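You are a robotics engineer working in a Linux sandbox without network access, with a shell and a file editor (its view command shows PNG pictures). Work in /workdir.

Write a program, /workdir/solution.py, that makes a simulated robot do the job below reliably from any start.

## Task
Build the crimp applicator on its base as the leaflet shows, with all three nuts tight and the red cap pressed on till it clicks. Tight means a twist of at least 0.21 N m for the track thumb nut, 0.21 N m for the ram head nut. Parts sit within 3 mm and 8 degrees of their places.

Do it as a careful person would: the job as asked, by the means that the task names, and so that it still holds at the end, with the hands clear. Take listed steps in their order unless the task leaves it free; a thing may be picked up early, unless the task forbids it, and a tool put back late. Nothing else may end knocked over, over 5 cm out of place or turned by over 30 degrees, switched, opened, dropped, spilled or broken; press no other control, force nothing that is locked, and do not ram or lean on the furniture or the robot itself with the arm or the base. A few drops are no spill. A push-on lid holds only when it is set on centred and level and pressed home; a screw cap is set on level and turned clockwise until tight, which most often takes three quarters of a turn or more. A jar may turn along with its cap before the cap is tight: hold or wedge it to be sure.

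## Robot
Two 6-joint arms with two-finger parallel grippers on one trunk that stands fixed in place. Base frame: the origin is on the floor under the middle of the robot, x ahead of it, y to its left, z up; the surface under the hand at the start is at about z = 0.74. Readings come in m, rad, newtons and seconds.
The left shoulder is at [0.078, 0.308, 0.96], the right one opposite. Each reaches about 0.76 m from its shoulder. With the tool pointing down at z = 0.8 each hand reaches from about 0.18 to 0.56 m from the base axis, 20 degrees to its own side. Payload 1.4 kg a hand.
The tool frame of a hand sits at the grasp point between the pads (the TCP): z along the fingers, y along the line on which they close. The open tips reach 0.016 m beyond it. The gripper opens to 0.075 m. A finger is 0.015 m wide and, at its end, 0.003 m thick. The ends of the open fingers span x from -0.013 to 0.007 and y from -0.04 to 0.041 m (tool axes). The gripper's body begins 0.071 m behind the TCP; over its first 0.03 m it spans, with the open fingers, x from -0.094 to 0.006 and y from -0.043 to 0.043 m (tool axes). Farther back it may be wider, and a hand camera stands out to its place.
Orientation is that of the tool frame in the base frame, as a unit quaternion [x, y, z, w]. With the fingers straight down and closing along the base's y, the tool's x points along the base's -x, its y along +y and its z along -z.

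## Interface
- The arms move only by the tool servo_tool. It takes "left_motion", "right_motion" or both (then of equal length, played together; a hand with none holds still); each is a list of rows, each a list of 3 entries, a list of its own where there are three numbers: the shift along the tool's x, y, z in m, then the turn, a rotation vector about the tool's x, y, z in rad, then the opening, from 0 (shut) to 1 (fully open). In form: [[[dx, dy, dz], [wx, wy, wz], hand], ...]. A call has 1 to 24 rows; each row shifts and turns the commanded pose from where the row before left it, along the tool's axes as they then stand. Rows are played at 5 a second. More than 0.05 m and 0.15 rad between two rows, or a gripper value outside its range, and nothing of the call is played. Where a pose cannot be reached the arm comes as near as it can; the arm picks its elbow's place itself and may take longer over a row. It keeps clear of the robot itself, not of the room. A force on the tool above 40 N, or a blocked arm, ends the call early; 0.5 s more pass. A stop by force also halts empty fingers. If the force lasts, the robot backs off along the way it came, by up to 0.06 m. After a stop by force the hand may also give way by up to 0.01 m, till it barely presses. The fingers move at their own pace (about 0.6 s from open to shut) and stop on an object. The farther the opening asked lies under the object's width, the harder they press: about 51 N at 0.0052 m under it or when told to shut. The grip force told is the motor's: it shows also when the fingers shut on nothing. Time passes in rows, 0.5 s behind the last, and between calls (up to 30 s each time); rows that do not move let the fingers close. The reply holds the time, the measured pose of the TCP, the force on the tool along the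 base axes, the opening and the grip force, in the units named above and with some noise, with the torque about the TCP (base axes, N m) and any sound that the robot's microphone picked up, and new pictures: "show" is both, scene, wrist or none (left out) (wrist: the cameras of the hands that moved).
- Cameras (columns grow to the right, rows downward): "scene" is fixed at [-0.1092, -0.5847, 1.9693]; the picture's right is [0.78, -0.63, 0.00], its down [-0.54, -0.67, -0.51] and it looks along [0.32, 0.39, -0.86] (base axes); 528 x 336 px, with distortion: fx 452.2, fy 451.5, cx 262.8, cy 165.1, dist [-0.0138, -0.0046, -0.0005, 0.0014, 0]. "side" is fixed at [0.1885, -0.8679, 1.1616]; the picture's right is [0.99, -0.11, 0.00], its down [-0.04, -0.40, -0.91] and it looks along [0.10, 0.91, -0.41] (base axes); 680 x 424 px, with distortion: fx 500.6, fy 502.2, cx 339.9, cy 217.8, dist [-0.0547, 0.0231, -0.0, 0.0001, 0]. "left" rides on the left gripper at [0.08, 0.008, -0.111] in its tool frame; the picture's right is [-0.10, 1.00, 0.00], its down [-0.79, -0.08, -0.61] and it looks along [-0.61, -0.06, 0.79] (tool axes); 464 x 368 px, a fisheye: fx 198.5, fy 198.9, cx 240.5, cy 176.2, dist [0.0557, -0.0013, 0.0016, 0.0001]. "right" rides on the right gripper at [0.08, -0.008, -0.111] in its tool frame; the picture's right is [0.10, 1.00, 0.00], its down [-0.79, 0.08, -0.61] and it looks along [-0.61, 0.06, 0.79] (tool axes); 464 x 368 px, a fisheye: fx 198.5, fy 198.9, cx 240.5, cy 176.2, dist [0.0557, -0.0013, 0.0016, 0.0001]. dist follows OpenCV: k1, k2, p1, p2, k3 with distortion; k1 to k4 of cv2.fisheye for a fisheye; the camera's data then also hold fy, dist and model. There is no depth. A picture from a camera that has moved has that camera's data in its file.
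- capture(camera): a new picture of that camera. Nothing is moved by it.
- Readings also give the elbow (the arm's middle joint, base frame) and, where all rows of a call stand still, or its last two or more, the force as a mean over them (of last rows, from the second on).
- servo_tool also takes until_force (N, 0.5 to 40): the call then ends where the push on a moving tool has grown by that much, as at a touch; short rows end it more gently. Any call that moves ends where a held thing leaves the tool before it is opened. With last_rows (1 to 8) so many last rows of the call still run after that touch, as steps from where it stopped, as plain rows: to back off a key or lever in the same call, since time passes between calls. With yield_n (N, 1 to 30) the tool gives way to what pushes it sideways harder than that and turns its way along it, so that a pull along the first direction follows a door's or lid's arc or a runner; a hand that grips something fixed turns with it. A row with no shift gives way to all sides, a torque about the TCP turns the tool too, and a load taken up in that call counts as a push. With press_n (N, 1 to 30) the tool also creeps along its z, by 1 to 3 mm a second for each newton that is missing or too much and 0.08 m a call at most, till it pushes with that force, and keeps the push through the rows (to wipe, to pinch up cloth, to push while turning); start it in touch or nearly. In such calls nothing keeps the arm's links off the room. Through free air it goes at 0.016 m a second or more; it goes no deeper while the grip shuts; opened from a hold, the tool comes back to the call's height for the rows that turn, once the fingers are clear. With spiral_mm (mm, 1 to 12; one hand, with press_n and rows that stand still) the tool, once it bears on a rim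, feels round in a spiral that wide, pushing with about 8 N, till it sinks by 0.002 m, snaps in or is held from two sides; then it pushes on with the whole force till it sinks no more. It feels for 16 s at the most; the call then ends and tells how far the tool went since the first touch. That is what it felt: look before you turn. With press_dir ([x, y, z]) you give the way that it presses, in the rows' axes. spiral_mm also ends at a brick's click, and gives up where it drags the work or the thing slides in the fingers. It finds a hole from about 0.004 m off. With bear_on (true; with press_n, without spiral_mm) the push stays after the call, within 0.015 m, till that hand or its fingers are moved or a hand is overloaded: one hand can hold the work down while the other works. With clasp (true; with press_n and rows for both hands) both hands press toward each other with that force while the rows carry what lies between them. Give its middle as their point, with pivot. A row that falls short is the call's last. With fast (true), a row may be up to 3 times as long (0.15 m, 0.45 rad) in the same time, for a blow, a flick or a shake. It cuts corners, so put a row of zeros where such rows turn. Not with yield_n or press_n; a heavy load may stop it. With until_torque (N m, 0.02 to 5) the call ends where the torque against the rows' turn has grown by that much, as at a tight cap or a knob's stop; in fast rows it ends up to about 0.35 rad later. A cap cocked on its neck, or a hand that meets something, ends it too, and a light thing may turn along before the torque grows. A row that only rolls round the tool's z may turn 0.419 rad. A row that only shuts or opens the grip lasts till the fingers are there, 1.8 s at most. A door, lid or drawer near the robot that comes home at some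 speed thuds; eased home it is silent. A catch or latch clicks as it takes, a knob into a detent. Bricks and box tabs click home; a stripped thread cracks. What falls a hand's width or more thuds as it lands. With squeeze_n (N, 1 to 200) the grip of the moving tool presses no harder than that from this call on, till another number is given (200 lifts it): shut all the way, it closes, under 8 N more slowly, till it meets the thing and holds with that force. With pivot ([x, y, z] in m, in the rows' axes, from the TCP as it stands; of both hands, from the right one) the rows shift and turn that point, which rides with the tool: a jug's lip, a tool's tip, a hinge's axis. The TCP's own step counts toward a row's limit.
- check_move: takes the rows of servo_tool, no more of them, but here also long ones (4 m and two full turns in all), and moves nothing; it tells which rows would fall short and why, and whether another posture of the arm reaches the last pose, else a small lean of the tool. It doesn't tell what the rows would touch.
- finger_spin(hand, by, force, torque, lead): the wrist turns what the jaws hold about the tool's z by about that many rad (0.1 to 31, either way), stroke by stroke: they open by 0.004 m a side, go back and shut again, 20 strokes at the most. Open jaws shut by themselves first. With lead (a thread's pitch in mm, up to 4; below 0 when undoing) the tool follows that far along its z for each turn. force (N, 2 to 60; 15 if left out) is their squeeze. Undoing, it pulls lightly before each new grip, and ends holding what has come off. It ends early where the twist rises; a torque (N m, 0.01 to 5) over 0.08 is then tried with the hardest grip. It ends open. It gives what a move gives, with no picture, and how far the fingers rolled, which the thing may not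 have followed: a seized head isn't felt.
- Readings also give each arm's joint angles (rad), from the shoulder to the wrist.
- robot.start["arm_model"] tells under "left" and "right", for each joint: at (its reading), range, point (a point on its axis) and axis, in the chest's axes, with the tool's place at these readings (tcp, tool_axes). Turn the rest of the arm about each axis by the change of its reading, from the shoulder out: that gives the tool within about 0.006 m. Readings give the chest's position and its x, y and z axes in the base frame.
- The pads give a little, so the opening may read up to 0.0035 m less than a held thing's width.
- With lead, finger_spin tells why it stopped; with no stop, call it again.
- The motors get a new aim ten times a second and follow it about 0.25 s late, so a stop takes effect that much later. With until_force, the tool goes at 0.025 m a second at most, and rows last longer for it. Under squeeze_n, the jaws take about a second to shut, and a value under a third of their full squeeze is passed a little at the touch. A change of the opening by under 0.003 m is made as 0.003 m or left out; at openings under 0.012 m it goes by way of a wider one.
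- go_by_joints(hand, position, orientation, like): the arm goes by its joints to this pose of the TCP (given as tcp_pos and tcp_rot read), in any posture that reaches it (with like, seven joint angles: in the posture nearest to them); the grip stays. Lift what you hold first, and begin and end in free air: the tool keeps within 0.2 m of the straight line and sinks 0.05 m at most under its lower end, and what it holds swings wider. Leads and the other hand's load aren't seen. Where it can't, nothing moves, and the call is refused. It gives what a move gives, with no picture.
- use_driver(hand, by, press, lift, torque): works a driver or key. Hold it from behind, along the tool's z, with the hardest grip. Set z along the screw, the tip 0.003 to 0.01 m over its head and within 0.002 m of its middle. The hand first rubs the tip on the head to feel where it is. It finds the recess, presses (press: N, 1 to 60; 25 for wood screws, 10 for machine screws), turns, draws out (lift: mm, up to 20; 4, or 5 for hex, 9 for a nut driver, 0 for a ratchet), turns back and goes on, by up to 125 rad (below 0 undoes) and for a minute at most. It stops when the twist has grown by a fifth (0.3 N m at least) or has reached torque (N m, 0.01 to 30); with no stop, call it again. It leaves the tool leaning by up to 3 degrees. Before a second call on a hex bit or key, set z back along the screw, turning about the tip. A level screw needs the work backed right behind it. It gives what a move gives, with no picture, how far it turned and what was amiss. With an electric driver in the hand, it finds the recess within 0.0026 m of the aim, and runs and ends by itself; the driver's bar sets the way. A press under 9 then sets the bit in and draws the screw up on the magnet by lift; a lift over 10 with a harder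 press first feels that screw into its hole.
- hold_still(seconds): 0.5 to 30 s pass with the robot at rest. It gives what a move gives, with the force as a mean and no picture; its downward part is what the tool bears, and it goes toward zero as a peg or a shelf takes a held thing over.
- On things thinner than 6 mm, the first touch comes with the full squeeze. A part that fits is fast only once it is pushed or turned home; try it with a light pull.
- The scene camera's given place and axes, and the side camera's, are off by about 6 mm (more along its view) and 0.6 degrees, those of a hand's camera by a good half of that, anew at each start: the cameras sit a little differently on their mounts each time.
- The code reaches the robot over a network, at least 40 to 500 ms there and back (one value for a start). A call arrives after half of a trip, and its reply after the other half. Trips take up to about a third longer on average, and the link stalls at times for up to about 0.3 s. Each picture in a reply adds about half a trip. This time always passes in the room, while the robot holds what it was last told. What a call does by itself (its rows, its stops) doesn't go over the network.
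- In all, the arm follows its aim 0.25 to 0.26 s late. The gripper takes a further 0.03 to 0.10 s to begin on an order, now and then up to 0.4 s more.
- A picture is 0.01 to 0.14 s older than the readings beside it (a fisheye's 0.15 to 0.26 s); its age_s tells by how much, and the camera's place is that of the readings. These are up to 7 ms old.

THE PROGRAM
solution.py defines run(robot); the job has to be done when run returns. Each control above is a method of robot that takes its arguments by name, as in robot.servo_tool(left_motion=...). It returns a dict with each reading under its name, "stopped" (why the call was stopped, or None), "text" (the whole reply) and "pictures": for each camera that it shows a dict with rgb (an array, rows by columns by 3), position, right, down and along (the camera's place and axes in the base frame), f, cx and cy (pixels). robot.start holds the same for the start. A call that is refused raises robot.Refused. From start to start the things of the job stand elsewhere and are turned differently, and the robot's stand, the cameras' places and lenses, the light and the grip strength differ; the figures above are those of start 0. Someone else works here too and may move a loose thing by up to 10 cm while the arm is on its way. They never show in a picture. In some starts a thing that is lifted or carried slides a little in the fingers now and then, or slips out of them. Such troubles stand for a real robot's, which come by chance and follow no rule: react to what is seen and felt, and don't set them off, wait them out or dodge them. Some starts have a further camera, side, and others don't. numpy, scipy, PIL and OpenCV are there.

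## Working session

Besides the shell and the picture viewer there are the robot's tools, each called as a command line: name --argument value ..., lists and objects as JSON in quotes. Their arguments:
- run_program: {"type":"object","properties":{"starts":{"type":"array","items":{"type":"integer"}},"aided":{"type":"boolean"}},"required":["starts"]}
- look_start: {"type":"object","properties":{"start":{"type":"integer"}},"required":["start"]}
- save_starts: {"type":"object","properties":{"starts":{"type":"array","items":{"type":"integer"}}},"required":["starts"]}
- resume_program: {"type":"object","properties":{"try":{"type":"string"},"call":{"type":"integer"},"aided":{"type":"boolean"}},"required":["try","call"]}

Start 0 reads:
time_s: 0.0
left_tcp_pos: [0.2847, 0.4247, 0.9691]
left_tcp_rot: [0.0, 1.0, 0.004, -0.004]
left_wrist_force: [0.8, -0.3, 0.0]
left_ft_torque: [0.05, 0.03, 0.04]
left_width: 0.075
left_grasp_force: 0.0
left_joint angles: [-0.428, 0.096, 0.0, 1.768, 1.281, 1.581, -0.428]
left_elbow: [0.1009, 0.319, 1.2232]
right_tcp_pos: [0.3304, -0.215, 0.9726]
right_tcp_rot: [0.0, 1.0, 0.004, 0.0]
right_wrist_force: [-0.5, -0.2, 0.2]
right_ft_torque: [-0.04, 0.0, 0.01]
right_width: 0.075
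right_grasp_force: 0.1
right_joint angles: [0.26, 0.202, 0.0, 1.632, 1.307, 1.564, 0.26]
right_elbow: [0.131, -0.2811, 1.219]
chest position: [-0.0, 0.0001, 0.96]
chest axes: [[1.0, 0.0, 0.0], [0.0, 1.0, 0.0], [0.0, 0.0, 1.0]]
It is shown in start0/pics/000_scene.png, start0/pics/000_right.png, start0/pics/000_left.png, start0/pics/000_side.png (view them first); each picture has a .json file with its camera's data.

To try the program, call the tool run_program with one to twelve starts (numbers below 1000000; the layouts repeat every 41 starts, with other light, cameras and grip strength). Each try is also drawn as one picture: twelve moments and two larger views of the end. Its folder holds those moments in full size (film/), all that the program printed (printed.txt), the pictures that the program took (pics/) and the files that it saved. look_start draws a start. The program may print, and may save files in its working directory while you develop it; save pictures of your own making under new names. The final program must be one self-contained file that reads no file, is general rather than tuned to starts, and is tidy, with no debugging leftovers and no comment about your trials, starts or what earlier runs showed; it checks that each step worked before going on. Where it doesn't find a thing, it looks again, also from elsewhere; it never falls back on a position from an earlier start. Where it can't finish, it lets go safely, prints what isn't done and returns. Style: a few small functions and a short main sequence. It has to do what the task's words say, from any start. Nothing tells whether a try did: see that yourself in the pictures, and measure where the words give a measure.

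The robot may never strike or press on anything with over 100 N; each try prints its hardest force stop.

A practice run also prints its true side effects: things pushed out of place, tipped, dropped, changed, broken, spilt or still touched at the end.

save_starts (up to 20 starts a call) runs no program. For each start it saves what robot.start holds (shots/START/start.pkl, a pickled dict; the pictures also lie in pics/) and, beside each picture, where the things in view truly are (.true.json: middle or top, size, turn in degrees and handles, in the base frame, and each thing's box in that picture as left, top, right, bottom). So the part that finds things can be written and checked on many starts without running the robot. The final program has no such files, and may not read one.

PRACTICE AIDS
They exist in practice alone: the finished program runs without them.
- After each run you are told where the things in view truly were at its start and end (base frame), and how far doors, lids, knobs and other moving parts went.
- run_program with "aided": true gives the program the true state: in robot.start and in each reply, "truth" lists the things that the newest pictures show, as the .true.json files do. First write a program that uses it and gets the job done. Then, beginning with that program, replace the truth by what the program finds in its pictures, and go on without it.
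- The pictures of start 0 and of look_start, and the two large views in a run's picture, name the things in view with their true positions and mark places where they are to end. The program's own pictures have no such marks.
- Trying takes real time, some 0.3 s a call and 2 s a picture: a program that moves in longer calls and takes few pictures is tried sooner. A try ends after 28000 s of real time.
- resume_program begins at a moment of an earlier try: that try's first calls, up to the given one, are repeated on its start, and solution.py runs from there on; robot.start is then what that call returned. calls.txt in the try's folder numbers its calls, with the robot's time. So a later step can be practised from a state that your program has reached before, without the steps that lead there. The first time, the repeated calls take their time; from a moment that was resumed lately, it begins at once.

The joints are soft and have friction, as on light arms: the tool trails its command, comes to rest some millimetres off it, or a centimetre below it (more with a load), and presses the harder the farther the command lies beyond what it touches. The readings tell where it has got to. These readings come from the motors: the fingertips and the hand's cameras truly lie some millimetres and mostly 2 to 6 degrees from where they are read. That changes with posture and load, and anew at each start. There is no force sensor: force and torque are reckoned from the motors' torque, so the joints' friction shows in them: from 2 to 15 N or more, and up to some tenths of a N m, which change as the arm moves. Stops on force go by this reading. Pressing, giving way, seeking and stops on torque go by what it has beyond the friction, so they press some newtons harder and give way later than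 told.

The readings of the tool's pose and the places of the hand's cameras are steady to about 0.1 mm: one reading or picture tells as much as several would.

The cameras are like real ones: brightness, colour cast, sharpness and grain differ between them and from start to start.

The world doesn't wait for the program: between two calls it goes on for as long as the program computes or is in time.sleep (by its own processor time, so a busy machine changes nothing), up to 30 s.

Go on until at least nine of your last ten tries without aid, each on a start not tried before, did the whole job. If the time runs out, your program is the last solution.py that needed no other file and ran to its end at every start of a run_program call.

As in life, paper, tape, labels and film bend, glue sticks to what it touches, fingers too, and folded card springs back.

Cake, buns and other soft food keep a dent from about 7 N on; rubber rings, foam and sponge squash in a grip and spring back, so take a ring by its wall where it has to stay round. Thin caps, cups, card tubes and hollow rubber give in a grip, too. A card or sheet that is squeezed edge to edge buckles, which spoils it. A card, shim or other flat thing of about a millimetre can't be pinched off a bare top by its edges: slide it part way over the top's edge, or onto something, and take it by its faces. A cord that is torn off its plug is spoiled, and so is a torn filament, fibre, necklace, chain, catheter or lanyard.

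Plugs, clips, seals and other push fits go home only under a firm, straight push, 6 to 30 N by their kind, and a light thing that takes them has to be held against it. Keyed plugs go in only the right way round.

```bash
cd /workdir; ls -laR . | head -50; for f in start0/pics/*.json; do echo $f; cat $f; echo; done
```

```text
.:
total 16
drwxr-xr-x  4 agent agent 4096 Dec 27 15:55 .
drwxr-xr-x 22 root  root  4096 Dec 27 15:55 ..
drwxr-xr-x  2 agent agent 4096 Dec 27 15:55 pics
drwxr-xr-x  3 agent agent 4096 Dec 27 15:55 start0

./pics:
total 8
drwxr-xr-x 2 agent agent 4096 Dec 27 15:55 .
drwxr-xr-x 4 agent agent 4096 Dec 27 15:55 ..

./start0:
total 12
drwxr-xr-x 3 agent agent 4096 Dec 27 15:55 .
drwxr-xr-x 4 agent agent 4096 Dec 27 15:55 ..
drwxr-xr-x 2 agent agent 4096 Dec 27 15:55 pics

./start0/pics:
total 1316
drwxr-xr-x 2 agent agent   4096 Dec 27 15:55 .
drwxr-xr-x 3 agent agent   4096 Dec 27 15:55 ..
-rw-r--r-- 1 agent agent    275 Jan  1  1970 000_left.json
-rw-r--r-- 1 agent agent 284036 Jan  1  1970 000_left.png
-rw-r--r-- 1 agent agent    274 Jan  1  1970 000_right.json
-rw-r--r-- 1 agent agent 280704 Jan  1  1970 000_right.png
-rw-r--r-- 1 agent agent    280 Jan  1  1970 000_scene.json
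-rw-r--r-- 1 agent agent 317238 Jan  1  1970 000_scene.png
-rw-r--r-- 1 agent agent    275 Jan  1  1970 000_side.json
-rw-r--r-- 1 agent agent 431870 Jan  1  1970 000_side.png
start0/pics/000_left.json
{"position": [0.2046, 0.4323, 1.0802], "right": [0.0987, 0.9951, 0.0068], "down": [0.7921, -0.0827, 0.6048], "along": [0.6024, -0.0542, -0.7964], "f": 198.5, "cx": 240.5, "cy": 176.2, "fy": 198.9, "dist": [0.0557, -0.0013, 0.0016, 0.0001], "model": "fisheye", "age_s": 0.173}
start0/pics/000_right.json
{"position": [0.2503, -0.2234, 1.0842], "right": [-0.096, 0.9954, 0.0074], "down": [0.7875, 0.0714, 0.6121], "along": [0.6087, 0.0645, -0.7907], "f": 198.5, "cx": 240.5, "cy": 176.2, "fy": 198.9, "dist": [0.0557, -0.0013, 0.0016, 0.0001], "model": "fisheye", "age_s": 0.179}
start0/pics/000_scene.json
{"position": [-0.1092, -0.5847, 1.9693], "right": [0.7761, -0.6306, 0.0], "down": [-0.5429, -0.6681, -0.5088], "along": [0.3209, 0.3949, -0.8609], "f": 452.2, "cx": 262.8, "cy": 165.1, "fy": 451.5, "dist": [-0.0138, -0.0046, -0.0005, 0.0014, 0], "model": "radial", "age_s": 0.016}
start0/pics/000_side.json
{"position": [0.1885, -0.8679, 1.1616], "right": [0.9942, -0.1074, 0.0], "down": [-0.0437, -0.4047, -0.9134], "along": [0.0981, 0.9081, -0.4071], "f": 500.6, "cx": 339.9, "cy": 217.8, "fy": 502.2, "dist": [-0.0547, 0.0231, -0.0, 0.0001, 0], "model": "radial", "age_s": 0.034}
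```

View /workdir/start0/pics/000_scene.png

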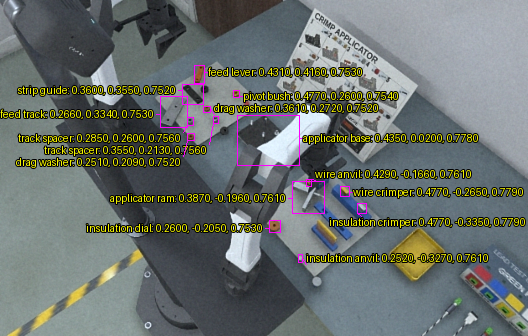

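View /workdir/start0/pics/000_right.png

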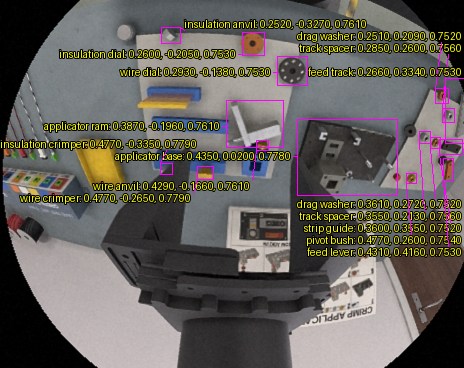

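View /workdir/start0/pics/000_left.png

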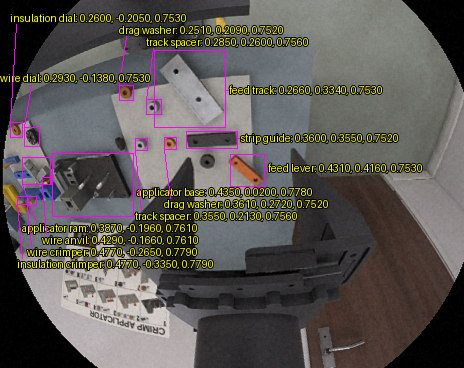

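View /workdir/start0/pics/000_side.png

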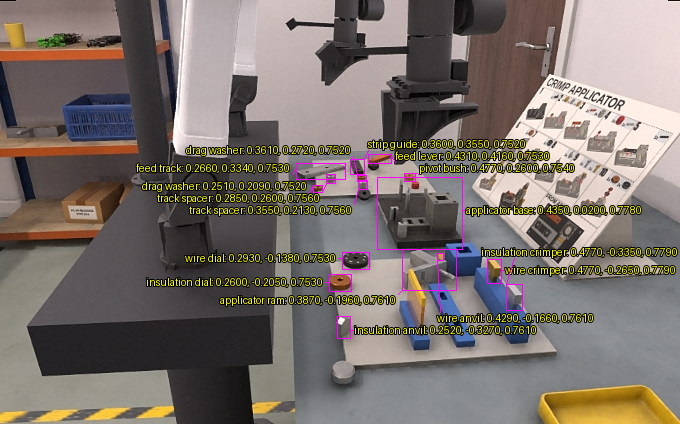

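save_starts --starts '[0,1,2,3,4,5,6,7,8,9,10,11,12,13,14,15,16,17,18,19]'

```text
shots/0: start.pkl, pics/000_scene.true.json, pics/000_right.true.json, pics/000_left.true.json, pics/000_side.true.json
shots/1: start.pkl, pics/000_scene.true.json, pics/000_right.true.json, pics/000_left.true.json, pics/000_side.true.json
shots/2: start.pkl, pics/000_scene.true.json, pics/000_right.true.json, pics/000_left.true.json, pics/000_side.true.json
shots/3: start.pkl, pics/000_scene.true.json, pics/000_right.true.json, pics/000_left.true.json, pics/000_side.true.json
shots/4: start.pkl, pics/000_scene.true.json, pics/000_right.true.json, pics/000_left.true.json, pics/000_side.true.json
shots/5: start.pkl, pics/000_scene.true.json, pics/000_right.true.json, pics/000_left.true.json, pics/000_side.true.json
shots/6: start.pkl, pics/000_scene.true.json, pics/000_right.true.json, pics/000_left.true.json, pics/000_side.true.json
shots/7: start.pkl, pics/000_scene.true.json, pics/000_right.true.json, pics/000_left.true.json, pics/000_side.true.json
shots/8: start.pkl, pics/000_scene.true.json, pics/000_right.true.json, pics/000_left.true.json, pics/000_side.true.json
shots/9: start.pkl, pics/000_scene.true.json, pics/000_right.true.json, pics/000_left.true.json, pics/000_side.true.json
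shots/10: start.pkl, pics/000_scene.true.json, pics/000_right.true.json, pics/000_left.true.json, pics/000_side.true.json
shots/11: start.pkl, pics/000_scene.true.json, pics/000_right.true.json, pics/000_left.true.json, pics/000_side.true.json
shots/12: start.pkl, pics/000_scene.true.json, pics/000_right.true.json, pics/000_left.true.json, pics/000_side.true.json
shots/13: start.pkl, pics/000_scene.true.json, pics/000_right.true.json, pics/000_left.true.json, pics/000_side.true.json
shots/14: start.pkl, pics/000_scene.true.json, pics/000_right.true.json, pics/000_left.true.json, pics/000_side.true.json
shots/15: start.pkl, pics/000_scene.true.json, pics/000_right.true.json, pics/000_left.true.json, pics/000_side.true.json
shots/16: start.pkl, pics/000_scene.true.json, pics/000_right.true.json, pics/000_left.true.json, pics/000_side.true.json
shots/17: start.pkl, pics/000_scene.true.json, pics/000_right.true.json, pics/000_left.true.json, pics/000_side.true.json
shots/18: start.pkl, pics/000_scene.true.json, pics/000_right.true.json, pics/000_left.true.json, pics/000_side.true.json
shots/19: start.pkl, pics/000_scene.true.json, pics/000_right.true.json, pics/000_left.true.json, pics/000_side.true.json
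```

```bash
cd /workdir; nproc; free -g; python3 -V; pip list 2>/dev/null | head -80; which gcc g++ clang
```

```text
2
               total        used        free      shared  buff/cache   available
Mem:               3           0           3           0           0           3
Swap:              0           0           0
Python 3.13.15which: no gcc in (/usr/local/sbin:/usr/local/bin:/usr/sbin:/usr/bin:/sbin:/bin)
which: no g++ in (/usr/local/sbin:/usr/local/bin:/usr/sbin:/usr/bin:/sbin:/bin)
which: no clang in (/usr/local/sbin:/usr/local/bin:/usr/sbin:/usr/bin:/sbin:/bin)
```

```bash
cd /workdir; ls -la shots/0 shots/0/pics; cat shots/0/pics/000_scene.true.json; echo; cat shots/0/pics/000_side.true.json; python3 -c "
import pickle, numpy, scipy, cv2, PIL
print(numpy.__version__, scipy.__version__, cv2.__version__, PIL.__version__)
d=pickle.load(open('shots/0/start.pkl','rb'))
for k,v in d.items():
    if k=='pictures':
        for c,p in v.items(): print(c,{a:(b if a!='rgb' else b.shape) for a,b in p.items()})
    else: print(k,v)
"; python3 -c "help('modules')" 2>/dev/null | head -100
```

```text
shots/0:
total 2384
drwxr-xr-x  3 agent agent    4096 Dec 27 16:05 .
drwxr-xr-x 22 agent agent    4096 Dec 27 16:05 ..
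drwxr-xr-x  2 agent agent    4096 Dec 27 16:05 pics
-rw-r--r--  1 agent agent 2427163 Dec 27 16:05 start.pkl

shots/0/pics:
total 1284
drwxr-xr-x 2 agent agent   4096 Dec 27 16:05 .
drwxr-xr-x 3 agent agent   4096 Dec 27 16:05 ..
-rw-r--r-- 1 agent agent    275 Jan  1  1970 000_left.json
-rw-r--r-- 1 agent agent 273702 Jan  1  1970 000_left.png
-rw-r--r-- 1 agent agent   2726 Jan  1  1970 000_left.true.json
-rw-r--r-- 1 agent agent    274 Jan  1  1970 000_right.json
-rw-r--r-- 1 agent agent 264821 Jan  1  1970 000_right.png
-rw-r--r-- 1 agent agent   2792 Jan  1  1970 000_right.true.json
-rw-r--r-- 1 agent agent    280 Jan  1  1970 000_scene.json
-rw-r--r-- 1 agent agent 308107 Jan  1  1970 000_scene.png
-rw-r--r-- 1 agent agent   2765 Jan  1  1970 000_scene.true.json
-rw-r--r-- 1 agent agent    275 Jan  1  1970 000_side.json
-rw-r--r-- 1 agent agent 420316 Jan  1  1970 000_side.png
-rw-r--r-- 1 agent agent   2800 Jan  1  1970 000_side.true.json
{"time_s": 0.0, "things": [{"name": "applicator base", "centre": [0.435, 0.02, 0.778], "size": [0.21, 0.12, 0.076], "yaw": -90.0, "tilt": 0, "foot_top_z": [0.74, 0.816], "box": [237, 115, 299, 165]}, {"name": "track spacer", "centre": [0.285, 0.26, 0.756], "size": [0.02, 0.019, 0.016], "yaw": -90.0, "tilt": 0, "foot_top_z": [0.748, 0.764], "box": [187, 117, 193, 125]}, {"name": "drag washer", "centre": [0.361, 0.272, 0.752], "size": [0.022, 0.021, 0.008], "yaw": 148.0, "tilt": 0, "foot_top_z": [0.748, 0.756], "box": [203, 106, 210, 112]}, {"name": "track spacer", "centre": [0.355, 0.213, 0.756], "size": [0.02, 0.019, 0.016], "yaw": -45.0, "tilt": 0, "foot_top_z": [0.748, 0.764], "box": [213, 116, 218, 123]}, {"name": "drag washer", "centre": [0.251, 0.209, 0.752], "size": [0.022, 0.021, 0.008], "yaw": 81.0, "tilt": 0, "foot_top_z":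 [0.748, 0.756], "box": [187, 133, 194, 140]}, {"name": "feed track", "centre": [0.266, 0.334, 0.753], "size": [0.122, 0.042, 0.01], "yaw": 31.0, "tilt": 0, "foot_top_z": [0.748, 0.758], "box": [160, 96, 187, 127]}, {"name": "strip guide", "centre": [0.36, 0.355, 0.752], "size": [0.092, 0.024, 0.008], "yaw": -90.0, "tilt": 0, "foot_top_z": [0.748, 0.756], "box": [182, 84, 203, 104]}, {"name": "pivot bush", "centre": [0.477, 0.26, 0.754], "size": [0.025, 0.024, 0.012], "yaw": -90.0, "tilt": 0, "foot_top_z": [0.748, 0.76], "box": [233, 90, 239, 97]}, {"name": "feed lever", "centre": [0.431, 0.416, 0.753], "size": [0.078, 0.02, 0.01], "yaw": -139.0, "tilt": 0, "foot_top_z": [0.748, 0.758], "box": [194, 65, 204, 83]}, {"name": "applicator ram", "centre": [0.387, -0.196, 0.761], "size": [0.028, 0.078, 0.1], "yaw": -66.0, "tilt": 86, "foot_top_z": [0.744, 0.779], "box": [292, 181, 324, 213]}, {"name": "wire anvil", "centre": [0.429, -0.166, 0.761], "size": [0.018, 0.008, 0.026], "yaw": -96.0, "tilt": 0, "foot_top_z": [0.748, 0.774], "box": [306, 179, 311, 186]}, {"name": "wire crimper", "centre": [0.477, -0.265, 0.779], "size": [0.026, 0.01, 0.058], "yaw": -90.0, "tilt": 0, "foot_top_z": [0.75, 0.808], "box": [340, 186, 349, 196]}, {"name": "insulation anvil", "centre": [0.252, -0.327, 0.761], "size": [0.018, 0.008, 0.026], "yaw": -137.0, "tilt": 0, "foot_top_z": [0.748, 0.774], "box": [298, 254, 302, 262]}, {"name": "insulation crimper", "centre": [0.477, -0.335, 0.779], "size": [0.026, 0.01, 0.058], "yaw": -90.0, "tilt": 0, "foot_top_z": [0.75, 0.808], "box": [357, 203, 366, 213]}, {"name": "wire dial", "centre": [0.293, -0.138, 0.753], "size": [0.042, 0.04, 0.01], "yaw": -130.0, "tilt": 0, "foot_top_z": [0.748, 0.758]}, {"name": "insulation dial", "centre": [0.26, -0.205, 0.753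], "size": [0.033, 0.031, 0.01], "yaw": 51.0, "tilt": 0, "foot_top_z": [0.748, 0.758], "box": [269, 220, 280, 232]}]}
{"time_s": 0.0, "things": [{"name": "applicator base", "centre": [0.435, 0.02, 0.778], "size": [0.21, 0.12, 0.076], "yaw": -90.0, "tilt": 0, "foot_top_z": [0.74, 0.816], "box": [377, 177, 462, 249]}, {"name": "track spacer", "centre": [0.285, 0.26, 0.756], "size": [0.02, 0.019, 0.016], "yaw": -90.0, "tilt": 0, "foot_top_z": [0.748, 0.764], "box": [326, 174, 335, 183]}, {"name": "drag washer", "centre": [0.361, 0.272, 0.752], "size": [0.022, 0.021, 0.008], "yaw": 148.0, "tilt": 0, "foot_top_z": [0.748, 0.756], "box": [357, 175, 366, 181]}, {"name": "track spacer", "centre": [0.355, 0.213, 0.756], "size": [0.02, 0.019, 0.016], "yaw": -45.0, "tilt": 0, "foot_top_z": [0.748, 0.764], "box": [358, 180, 367, 189]}, {"name": "drag washer", "centre": [0.251, 0.209, 0.752], "size": [0.022, 0.021, 0.008], "yaw": 81.0, "tilt": 0, "foot_top_z": [0.748, 0.756], "box": [313, 185, 322, 192]}, {"name": "feed track", "centre": [0.266, 0.334, 0.753], "size": [0.122, 0.042, 0.01], "yaw": 31.0, "tilt": 0, "foot_top_z": [0.748, 0.758], "box": [296, 163, 345, 179]}, {"name": "strip guide", "centre": [0.36, 0.355, 0.752], "size": [0.092, 0.024, 0.008], "yaw": -90.0, "tilt": 0, "foot_top_z": [0.748, 0.756], "box": [350, 159, 364, 174]}, {"name": "pivot bush", "centre": [0.477, 0.26, 0.754], "size": [0.025, 0.024, 0.012], "yaw": -90.0, "tilt": 0, "foot_top_z": [0.748, 0.76], "box": [404, 173, 415, 181]}, {"name": "feed lever", "centre": [0.431, 0.416, 0.753], "size": [0.078, 0.02, 0.01], "yaw": -139.0, "tilt": 0, "foot_top_z": [0.748, 0.758], "box": [368, 154, 391, 163]}, {"name": "applicator ram", "centre": [0.387, -0.196, 0.761], "size": [0.028, 0.078, 0.1], "yaw": -66.0, "tilt":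 86, "foot_top_z": [0.744, 0.779], "box": [402, 249, 456, 290]}, {"name": "wire anvil", "centre": [0.429, -0.166, 0.761], "size": [0.018, 0.008, 0.026], "yaw": -96.0, "tilt": 0, "foot_top_z": [0.748, 0.774], "box": [437, 253, 443, 260]}, {"name": "wire crimper", "centre": [0.477, -0.265, 0.779], "size": [0.026, 0.01, 0.058], "yaw": -90.0, "tilt": 0, "foot_top_z": [0.75, 0.808], "box": [487, 259, 501, 283]}, {"name": "insulation anvil", "centre": [0.252, -0.327, 0.761], "size": [0.018, 0.008, 0.026], "yaw": -137.0, "tilt": 0, "foot_top_z": [0.748, 0.774], "box": [337, 316, 350, 338]}, {"name": "insulation crimper", "centre": [0.477, -0.335, 0.779], "size": [0.026, 0.01, 0.058], "yaw": -90.0, "tilt": 0, "foot_top_z": [0.75, 0.808], "box": [506, 284, 522, 310]}, {"name": "wire dial", "centre": [0.293, -0.138, 0.753], "size": [0.042, 0.04, 0.01], "yaw": -130.0, "tilt": 0, "foot_top_z": [0.748, 0.758], "box": [342, 252, 369, 269]}, {"name": "insulation dial", "centre": [0.26, -0.205, 0.753], "size": [0.033, 0.031, 0.01], "yaw": 51.0, "tilt": 0, "foot_top_z": [0.748, 0.758], "box": [329, 274, 351, 291]}]}2.3.5 1.16.1 4.12.0 12.3.0
stopped None
text time_s: 0.0
left_tcp_pos: [0.2847, 0.4247, 0.9691]
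left_tcp_rot: [0.0, 1.0, 0.004, -0.004]
left_wrist_force: [0.8, -0.3, 0.0]
left_ft_torque: [0.05, 0.03, 0.04]
left_width: 0.075
left_grasp_force: 0.0
left_joint angles: [-0.428, 0.096, 0.0, 1.768, 1.281, 1.581, -0.428]
left_elbow: [0.1009, 0.319, 1.2232]
right_tcp_pos: [0.3304, -0.215, 0.9726]
right_tcp_rot: [0.0, 1.0, 0.004, 0.0]
right_wrist_force: [-0.5, -0.2, 0.2]
right_ft_torque: [-0.04, 0.0, 0.01]
right_width: 0.075
right_grasp_force: 0.1
right_joint angles: [0.26, 0.202, 0.0, 1.632, 1.307, 1.564, 0.26]
right_elbow: [0.131, -0.2811, 1.219]
chest position: [-0.0, 0.0001, 0.96]
chest axes: [[1.0, 0.0, 0.0], [0.0, 1.0, 0.0], [0.0, 0.0, 1.0]]
time_s 0.0
left_tcp_pos [0.2847, 0.4247, 0.9691]
left_tcp_rot [0.0, 1.0, 0.004, -0.004]
left_wrist_force [0.8, -0.3, 0.0]
left_ft_torque [0.05, 0.03, 0.04]
left_width 0.075
left_grasp_force 0.0
left_joint angles [-0.428, 0.096, 0.0, 1.768, 1.281, 1.581, -0.428]
left_elbow [0.1009, 0.319, 1.2232]
right_tcp_pos [0.3304, -0.215, 0.9726]
right_tcp_rot [0.0, 1.0, 0.004, 0.0]
right_wrist_force [-0.5, -0.2, 0.2]
right_ft_torque [-0.04, 0.0, 0.01]
right_width 0.075
right_grasp_force 0.1
right_joint angles [0.26, 0.202, 0.0, 1.632, 1.307, 1.564, 0.26]
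right_elbow [0.131, -0.2811, 1.219]
chest position [-0.0, 0.0001, 0.96]
chest axes [[1.0, 0.0, 0.0], [0.0, 1.0, 0.0], [0.0, 0.0, 1.0]]
scene {'position': array([-0.1092, -0.5847,  1.9693]), 'right': array([ 0.7761, -0.6306,  0.    ]), 'down': array([-0.5429, -0.6681, -0.5088]), 'along': array([ 0.3209,  0.3949, -0.8609]), 'f': 452.2, 'cx': 262.8, 'cy': 165.1, 'fy': 451.5, 'dist': array([-0.0138, -0.0046, -0.0005,  0.0014,  0.    ]), 'model': 'radial', 'age_s': 0.016, 'rgb': (336, 528, 3)}
right {'position': array([ 0.2503, -0.2234,  1.0842]), 'right': array([-0.096 ,  0.9954,  0.0074]), 'down': array([0.7875, 0.0714, 0.6121]), 'along': array([ 0.6087,  0.0645, -0.7907]), 'f': 198.5, 'cx': 240.5, 'cy': 176.2, 'fy': 198.9, 'dist': array([ 0.0557, -0.0013,  0.0016,  0.0001]), 'model': 'fisheye', 'age_s': 0.179, 'rgb': (368, 464, 3)}
left {'position': array([0.2046, 0.4323, 1.0802]), 'right': array([0.0987, 0.9951, 0.0068]), 'down': array([ 0.7921, -0.0827,  0.6048]), 'along': array([ 0.6024, -0.0542, -0.7964]), 'f': 198.5, 'cx': 240.5, 'cy': 176.2, 'fy': 198.9, 'dist': array([ 0.0557, -0.0013,  0.0016,  0.0001]), 'model': 'fisheye', 'age_s': 0.173, 'rgb': (368, 464, 3)}
side {'position': array([ 0.1885, -0.8679,  1.1616]), 'right': array([ 0.9942, -0.1074,  0.    ]), 'down': array([-0.0437, -0.4047, -0.9134]), 'along': array([ 0.0981,  0.9081, -0.4071]), 'f': 500.6, 'cx': 339.9, 'cy': 217.8, 'fy': 502.2, 'dist': array([-0.0547,  0.0231, -0.    ,  0.0001,  0.    ]), 'model': 'radial', 'age_s': 0.034, 'rgb': (424, 680, 3)}
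arm_model {'left': {'at': [-0.42778, 0.09669, 0.0, 1.76819, 1.28177, 1.58197, -0.42813], 'range': [[-2.58309, 3.01942], [-1.53589, 2.05949], [0.0, 0.0], [0.03491, 3.05433], [-1.53589, 1.53589], [0.03491, 3.10669], [-2.05949, 2.05949]], 'point': [[0.06, 0.3, -0.0409], [0.0782, 0.3083, 0.0], [0.0782, 0.3083, 0.0], [0.1014, 0.3188, 0.2628], [0.3306, 0.4233, 0.2492], [0.3661, 0.4396, 0.175], [0.3299, 0.4235, 0.1399]], 'axis': [[0.0, 0.0, -1.0], [-0.4149, 0.9099, 0.0], [0.0, 0.0, 0.0], [-0.4149, 0.9099, 0.0], [-0.4149, 0.9099, 0.0], [0.9099, 0.4149, -0.005], [0.0092, -0.0082, 0.9999]], 'slides': [False, False, False, False, False, False, False], 'tcp': [0.2847, 0.4246, 0.0093], 'tool_axes': [[-1.0, 0.0002, 0.0092], [0.0003, 1.0, 0.0082], [-0.0092, 0.0082, -0.9999]]}, 'right': {'at': [0.26023, 0.20228, 0.0, 1.63136, 1.30655, 1.56294, 0.26075], 'range': [[-2.58309, 3.01942], [-1.53589, 2.05949], [0.0, 0.0], [0.03491, 3.05433], [-1.53589, 1.53589], [0.03491, 3.10669], [-2.05949, 2.05949]], 'point': [[0.06, -0.3, -0.0409], [0.0793, -0.2948, 0.0], [0.0793, -0.2948, 0.0], [0.1306, -0.2812, 0.2586], [0.3742, -0.2163, 0.2529], [0.4125, -0.2061, 0.1789], [0.3743, -0.216, 0.1436]], 'axis': [[0.0, 0.0, 1.0], [-0.2573, 0.9663, 0.0], [0.0, 0.0, 0.0], [-0.2573, 0.9663, 0.0], [-0.2573, 0.9663, 0.0], [-0.9663, -0.2573, -0.0013], [-0.0007, 0.0079, -1.0]], 'slides': [False, False, False, False, False, False, False], 'tcp': [0.3302, -0.215, 0.0126], 'tool_axes': [[-1.0, 0.0005, 0.0008], [0.0005, 1.0, 0.0079], [-0.0007, 0.0079, -1.0]]}}

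Please wait a moment while I gather a list of all available modules...

OpenGL              _stat               fcntl               readline
PIL                 _statistics         filecmp             reprlib
__future__          _string             fileinput           resource
__hello__           _strptime           fnmatch             rlcompleter
__phello__          _struct             fractions           robot_link
_abc                _suggestions        fsspec              runpy
_aix_support        _symtable           ftplib              sched
_android_support    _sysconfig          functools           scipy
_apple_support      _sysconfigdata__linux_x86_64-linux-gnu gc                  secrets
_ast                _testbuffer         genericpath         select
_asyncio            _testcapi           getopt              selectors
_bisect             _testclinic         getpass             shelve
_blake2             _testclinic_limited gettext             shlex
_bz2                _testexternalinspection glfw                shutil
_codecs             _testimportmultiple glob                signal
_codecs_cn          _testinternalcapi   graphlib            site
_codecs_hk          _testlimitedcapi    grp                 smtplib
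_codecs_iso2022     _testmultiphase     gzip                socket
_codecs_jp          _testsinglephase    hashlib             socketserver
_codecs_kr          _thread             heapq               sqlite3
_codecs_tw          _threading_local    hmac                sre_compile
_collections        _tokenize           html                sre_constants
_collections_abc    _tracemalloc        http                sre_parse
_colorize           _typing             idlelib             ssl
_compat_pickle      _uuid               imaplib             stat
_compression        _warnings           importlib           statistics
_contextvars        _weakref            importlib_resources string
_csv                _weakrefset         inspect             stringprep
_ctypes             _xxtestfuzz         io                  struct
_ctypes_test        _zoneinfo           ipaddress           subprocess
_curses             abc                 itertools           symtable
_curses_panel       absl                json                sys
_datetime           antigravity         keyword             sysconfig
_dbm                argparse            linecache           syslog
_decimal            array               locale              tabnanny
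_elementtree        ast                 logging             tarfile
_functools          asyncio             lzma                tempfile
_gdbm               atexit              mailbox             termios
_hashlib            base64              marshal             test
_heapq              bdb                 math                textwrap
_imp                binascii            mimetypes           this
_interpchannels     bisect              mmap                threading
_interpqueues       builtins            modulefinder        time
_interpreters       bz2                 mujoco              timeit
_io                 cProfile            multiprocessing     tkinter
_ios_support        calendar            netrc               token
_json               cmath               ntpath              tokenize
_locale             cmd                 nturl2path          tomllib
_lsprof             code                numbers             trace
_lzma               codecs              numpy               traceback
_markupbase         codeop              opcode              tracemalloc
_md5                collections         operator            tty
_multibytecodec     colorsys            optparse            turtle
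_multiprocessing    compileall          os                  turtledemo
_opcode             concurrent          pathlib             types
_opcode_metadata    configparser        pdb                 typing
_operator           contextlib          pickle              typing_extensions
_osx_support        contextvars         pickletools         unicodedata
_pickle             copy                pkgutil             unittest
_posixshmem         copyreg             platform            urllib
_posixsubprocess    csv                 plistlib            uuid
_py_abc             ctypes              poplib              venv
_pydatetime         curses              posix               warnings
_pydecimal          cv2                 posixpath           wave
_pyio               dataclasses         pprint              weakref
_pylong             datetime            profile             webbrowser
_pyrepl             dbm                 pstats              wsgiref
_queue              decimal             pty                 xml
_random             difflib             pwd                 xmlrpc
_sha1               dis                 py_compile          xxlimited
_sha2               doctest             pyclbr              xxlimited_35
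_sha3               email               pydoc               xxsubtype
_signal             encodings           pydoc_data          zipapp
_sitebuiltins       ensurepip           pyexpat             zipfile
_socket             enum                queue               zipimport
_sqlite3            errno               quopri              zipp
_sre                etils               random              zlib
_ssl                faulthandler        re                  zoneinfo

Enter any module name to get more help.  Or, type "modules spam" to search
for modules whose name or summary contain the string "spam".
```

```bash
cd /workdir; mkdir -p v; cat > up.py <<'E'
import sys,cv2
a=sys.argv
im=cv2.imread(a[1]); s=float(a[3])
if len(a)>4:
    x0,y0,x1,y1=map(int,a[4:8]); im=im[y0:y1,x0:x1]
cv2.imwrite(a[2],cv2.resize(im,None,fx=s,fy=s,interpolation=cv2.INTER_CUBIC))
E
python3 up.py shots/0/pics/000_side.png v/a.png 5 460 60 680 290
python3 up.py shots/0/pics/000_side.png v/b.png 4.5 280 140 580 390
python3 up.py shots/0/pics/000_right.png v/c.png 4 90 10 464 230
python3 up.py shots/0/pics/000_left.png v/d.png 4 0 30 300 340
python3 - <<'E'
import json,glob
for s in range(20):
    seen={}
    for c in ['scene','side','left','right']:
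        try: d=json.load(open(f'shots/{s}/pics/000_{c}.true.json'))
        except: continue
        for t in d['things']:
            seen[(t['name'],tuple(t['centre']))]=t
    print(s,len(seen),sorted(set(k[0] for k in seen)) if s<1 else '')
    for k,t in seen.items():
        if k[0] in('applicator base','applicator ram'): print('   ',{a:b for a,b in t.items() if a!='box'})
E
```

```text
0 16 ['applicator base', 'applicator ram', 'drag washer', 'feed lever', 'feed track', 'insulation anvil', 'insulation crimper', 'insulation dial', 'pivot bush', 'strip guide', 'track spacer', 'wire anvil', 'wire crimper', 'wire dial']
    {'name': 'applicator base', 'centre': [0.435, 0.02, 0.778], 'size': [0.21, 0.12, 0.076], 'yaw': -90.0, 'tilt': 0, 'foot_top_z': [0.74, 0.816]}
    {'name': 'applicator ram', 'centre': [0.387, -0.196, 0.761], 'size': [0.028, 0.078, 0.1], 'yaw': -66.0, 'tilt': 86, 'foot_top_z': [0.744, 0.779]}
1 16 
    {'name': 'applicator base', 'centre': [0.485, 0.07, 0.778], 'size': [0.21, 0.12, 0.076], 'yaw': -90.0, 'tilt': 0, 'foot_top_z': [0.74, 0.816]}
    {'name': 'applicator ram', 'centre': [0.308, -0.067, 0.758], 'size': [0.028, 0.078, 0.1], 'yaw': -26.0, 'tilt': 86, 'foot_top_z': [0.736, 0.781]}
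2 16 
    {'name': 'applicator base', 'centre': [0.535, -0.03, 0.778], 'size': [0.21, 0.12, 0.076], 'yaw': -90.0, 'tilt': 0, 'foot_top_z': [0.74, 0.816]}
    {'name': 'applicator ram', 'centre': [0.445, -0.243, 0.77], 'size': [0.028, 0.078, 0.1], 'yaw': -165.0, 'tilt': 45, 'foot_top_z': [0.707, 0.833]}
3 16 
    {'name': 'applicator base', 'centre': [0.485, -0.03, 0.778], 'size': [0.21, 0.12, 0.076], 'yaw': -90.0, 'tilt': 0, 'foot_top_z': [0.74, 0.816]}
    {'name': 'applicator ram', 'centre': [0.486, -0.225, 0.8], 'size': [0.028, 0.078, 0.1], 'yaw': -90.0, 'tilt': 1, 'foot_top_z': [0.749, 0.85]}
4 16 
    {'name': 'applicator base', 'centre': [0.432, 0.125, 0.778], 'size': [0.21, 0.12, 0.076], 'yaw': -91.0, 'tilt': 0, 'foot_top_z': [0.74, 0.816]}
    {'name': 'applicator ram', 'centre': [0.436, -0.075, 0.8], 'size': [0.028, 0.078, 0.1], 'yaw': -90.0, 'tilt': 1, 'foot_top_z': [0.749, 0.85]}
5 16 
    {'name': 'applicator base', 'centre': [0.485, 0.02, 0.778], 'size': [0.21, 0.12, 0.076], 'yaw': -90.0, 'tilt': 0, 'foot_top_z': [0.74, 0.816]}
    {'name': 'applicator ram', 'centre': [0.486, -0.175, 0.8], 'size': [0.028, 0.078, 0.1], 'yaw': -90.0, 'tilt': 1, 'foot_top_z': [0.749, 0.85]}
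6 16 
    {'name': 'applicator base', 'centre': [0.485, 0.12, 0.778], 'size': [0.21, 0.12, 0.076], 'yaw': -90.0, 'tilt': 0, 'foot_top_z': [0.74, 0.816]}
    {'name': 'applicator ram', 'centre': [0.486, -0.075, 0.8], 'size': [0.028, 0.078, 0.1], 'yaw': -90.0, 'tilt': 1, 'foot_top_z': [0.749, 0.85]}
7 16 
    {'name': 'applicator base', 'centre': [0.535, -0.03, 0.778], 'size': [0.21, 0.12, 0.076], 'yaw': -90.0, 'tilt': 0, 'foot_top_z': [0.74, 0.816]}
    {'name': 'applicator ram', 'centre': [0.536, -0.225, 0.8], 'size': [0.028, 0.078, 0.1], 'yaw': -90.0, 'tilt': 1, 'foot_top_z': [0.749, 0.85]}
8 16 
    {'name': 'applicator base', 'centre': [0.485, -0.03, 0.778], 'size': [0.21, 0.12, 0.076], 'yaw': -90.0, 'tilt': 0, 'foot_top_z': [0.74, 0.816]}
    {'name': 'applicator ram', 'centre': [0.421, -0.223, 0.761], 'size': [0.028, 0.078, 0.1], 'yaw': 146.0, 'tilt': 86, 'foot_top_z': [0.744, 0.779]}
9 16 
    {'name': 'applicator base', 'centre': [0.585, -0.03, 0.778], 'size': [0.21, 0.12, 0.076], 'yaw': -90.0, 'tilt': 0, 'foot_top_z': [0.74, 0.816]}
    {'name': 'applicator ram', 'centre': [0.586, -0.225, 0.8], 'size': [0.028, 0.078, 0.1], 'yaw': -90.0, 'tilt': 1, 'foot_top_z': [0.749, 0.85]}
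10 16 
    {'name': 'applicator base', 'centre': [0.585, 0.07, 0.778], 'size': [0.21, 0.12, 0.076], 'yaw': -90.0, 'tilt': 0, 'foot_top_z': [0.74, 0.816]}
    {'name': 'applicator ram', 'centre': [0.586, -0.125, 0.8], 'size': [0.028, 0.078, 0.1], 'yaw': -90.0, 'tilt': 1, 'foot_top_z': [0.749, 0.85]}
11 16 
    {'name': 'applicator base', 'centre': [0.425, 0.031, 0.778], 'size': [0.21, 0.12, 0.076], 'yaw': -92.0, 'tilt': 0, 'foot_top_z': [0.74, 0.816]}
    {'name': 'applicator ram', 'centre': [0.409, -0.194, 0.765], 'size': [0.028, 0.078, 0.1], 'yaw': -90.0, 'tilt': 92, 'foot_top_z': [0.747, 0.784]}
12 16 
    {'name': 'applicator base', 'centre': [0.485, 0.02, 0.778], 'size': [0.21, 0.12, 0.076], 'yaw': -90.0, 'tilt': 0, 'foot_top_z': [0.74, 0.816]}
    {'name': 'applicator ram', 'centre': [0.486, -0.175, 0.8], 'size': [0.028, 0.078, 0.1], 'yaw': -90.0, 'tilt': 1, 'foot_top_z': [0.749, 0.85]}
13 16 
    {'name': 'applicator base', 'centre': [0.485, 0.12, 0.778], 'size': [0.21, 0.12, 0.076], 'yaw': -90.0, 'tilt': 0, 'foot_top_z': [0.74, 0.816]}
    {'name': 'applicator ram', 'centre': [0.435, -0.067, 0.761], 'size': [0.028, 0.078, 0.1], 'yaw': 174.0, 'tilt': 86, 'foot_top_z': [0.744, 0.779]}
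14 16 
    {'name': 'applicator base', 'centre': [0.485, 0.02, 0.778], 'size': [0.21, 0.12, 0.076], 'yaw': -90.0, 'tilt': 0, 'foot_top_z': [0.74, 0.816]}
    {'name': 'applicator ram', 'centre': [0.486, -0.175, 0.8], 'size': [0.028, 0.078, 0.1], 'yaw': -90.0, 'tilt': 1, 'foot_top_z': [0.749, 0.85]}
15 16 
    {'name': 'applicator base', 'centre': [0.585, 0.02, 0.778], 'size': [0.21, 0.12, 0.076], 'yaw': -90.0, 'tilt': 0, 'foot_top_z': [0.74, 0.816]}
    {'name': 'applicator ram', 'centre': [0.586, -0.175, 0.8], 'size': [0.028, 0.078, 0.1], 'yaw': -90.0, 'tilt': 1, 'foot_top_z': [0.749, 0.85]}
16 16 
    {'name': 'applicator base', 'centre': [0.485, -0.08, 0.778], 'size': [0.21, 0.12, 0.076], 'yaw': -90.0, 'tilt': 0, 'foot_top_z': [0.74, 0.816]}
    {'name': 'applicator ram', 'centre': [0.462, -0.232, 0.763], 'size': [0.028, 0.078, 0.1], 'yaw': -86.0, 'tilt': 85, 'foot_top_z': [0.735, 0.79]}
17 16 
    {'name': 'applicator base', 'centre': [0.485, -0.08, 0.778], 'size': [0.21, 0.12, 0.076], 'yaw': -90.0, 'tilt': 0, 'foot_top_z': [0.74, 0.816]}
    {'name': 'applicator ram', 'centre': [0.443, -0.205, 0.757], 'size': [0.028, 0.078, 0.1], 'yaw': -111.0, 'tilt': 78, 'foot_top_z': [0.728, 0.786]}
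18 16 
    {'name': 'applicator base', 'centre': [0.535, -0.03, 0.778], 'size': [0.21, 0.12, 0.076], 'yaw': -90.0, 'tilt': 0, 'foot_top_z': [0.74, 0.816]}
    {'name': 'applicator ram', 'centre': [0.536, -0.225, 0.8], 'size': [0.028, 0.078, 0.1], 'yaw': -90.0, 'tilt': 1, 'foot_top_z': [0.749, 0.85]}
19 16 
    {'name': 'applicator base', 'centre': [0.485, -0.03, 0.778], 'size': [0.21, 0.12, 0.076], 'yaw': -90.0, 'tilt': 0, 'foot_top_z': [0.74, 0.816]}
    {'name': 'applicator ram', 'centre': [0.312, -0.274, 0.76], 'size': [0.028, 0.078, 0.1], 'yaw': 70.0, 'tilt': 78, 'foot_top_z': [0.736, 0.784]}
```

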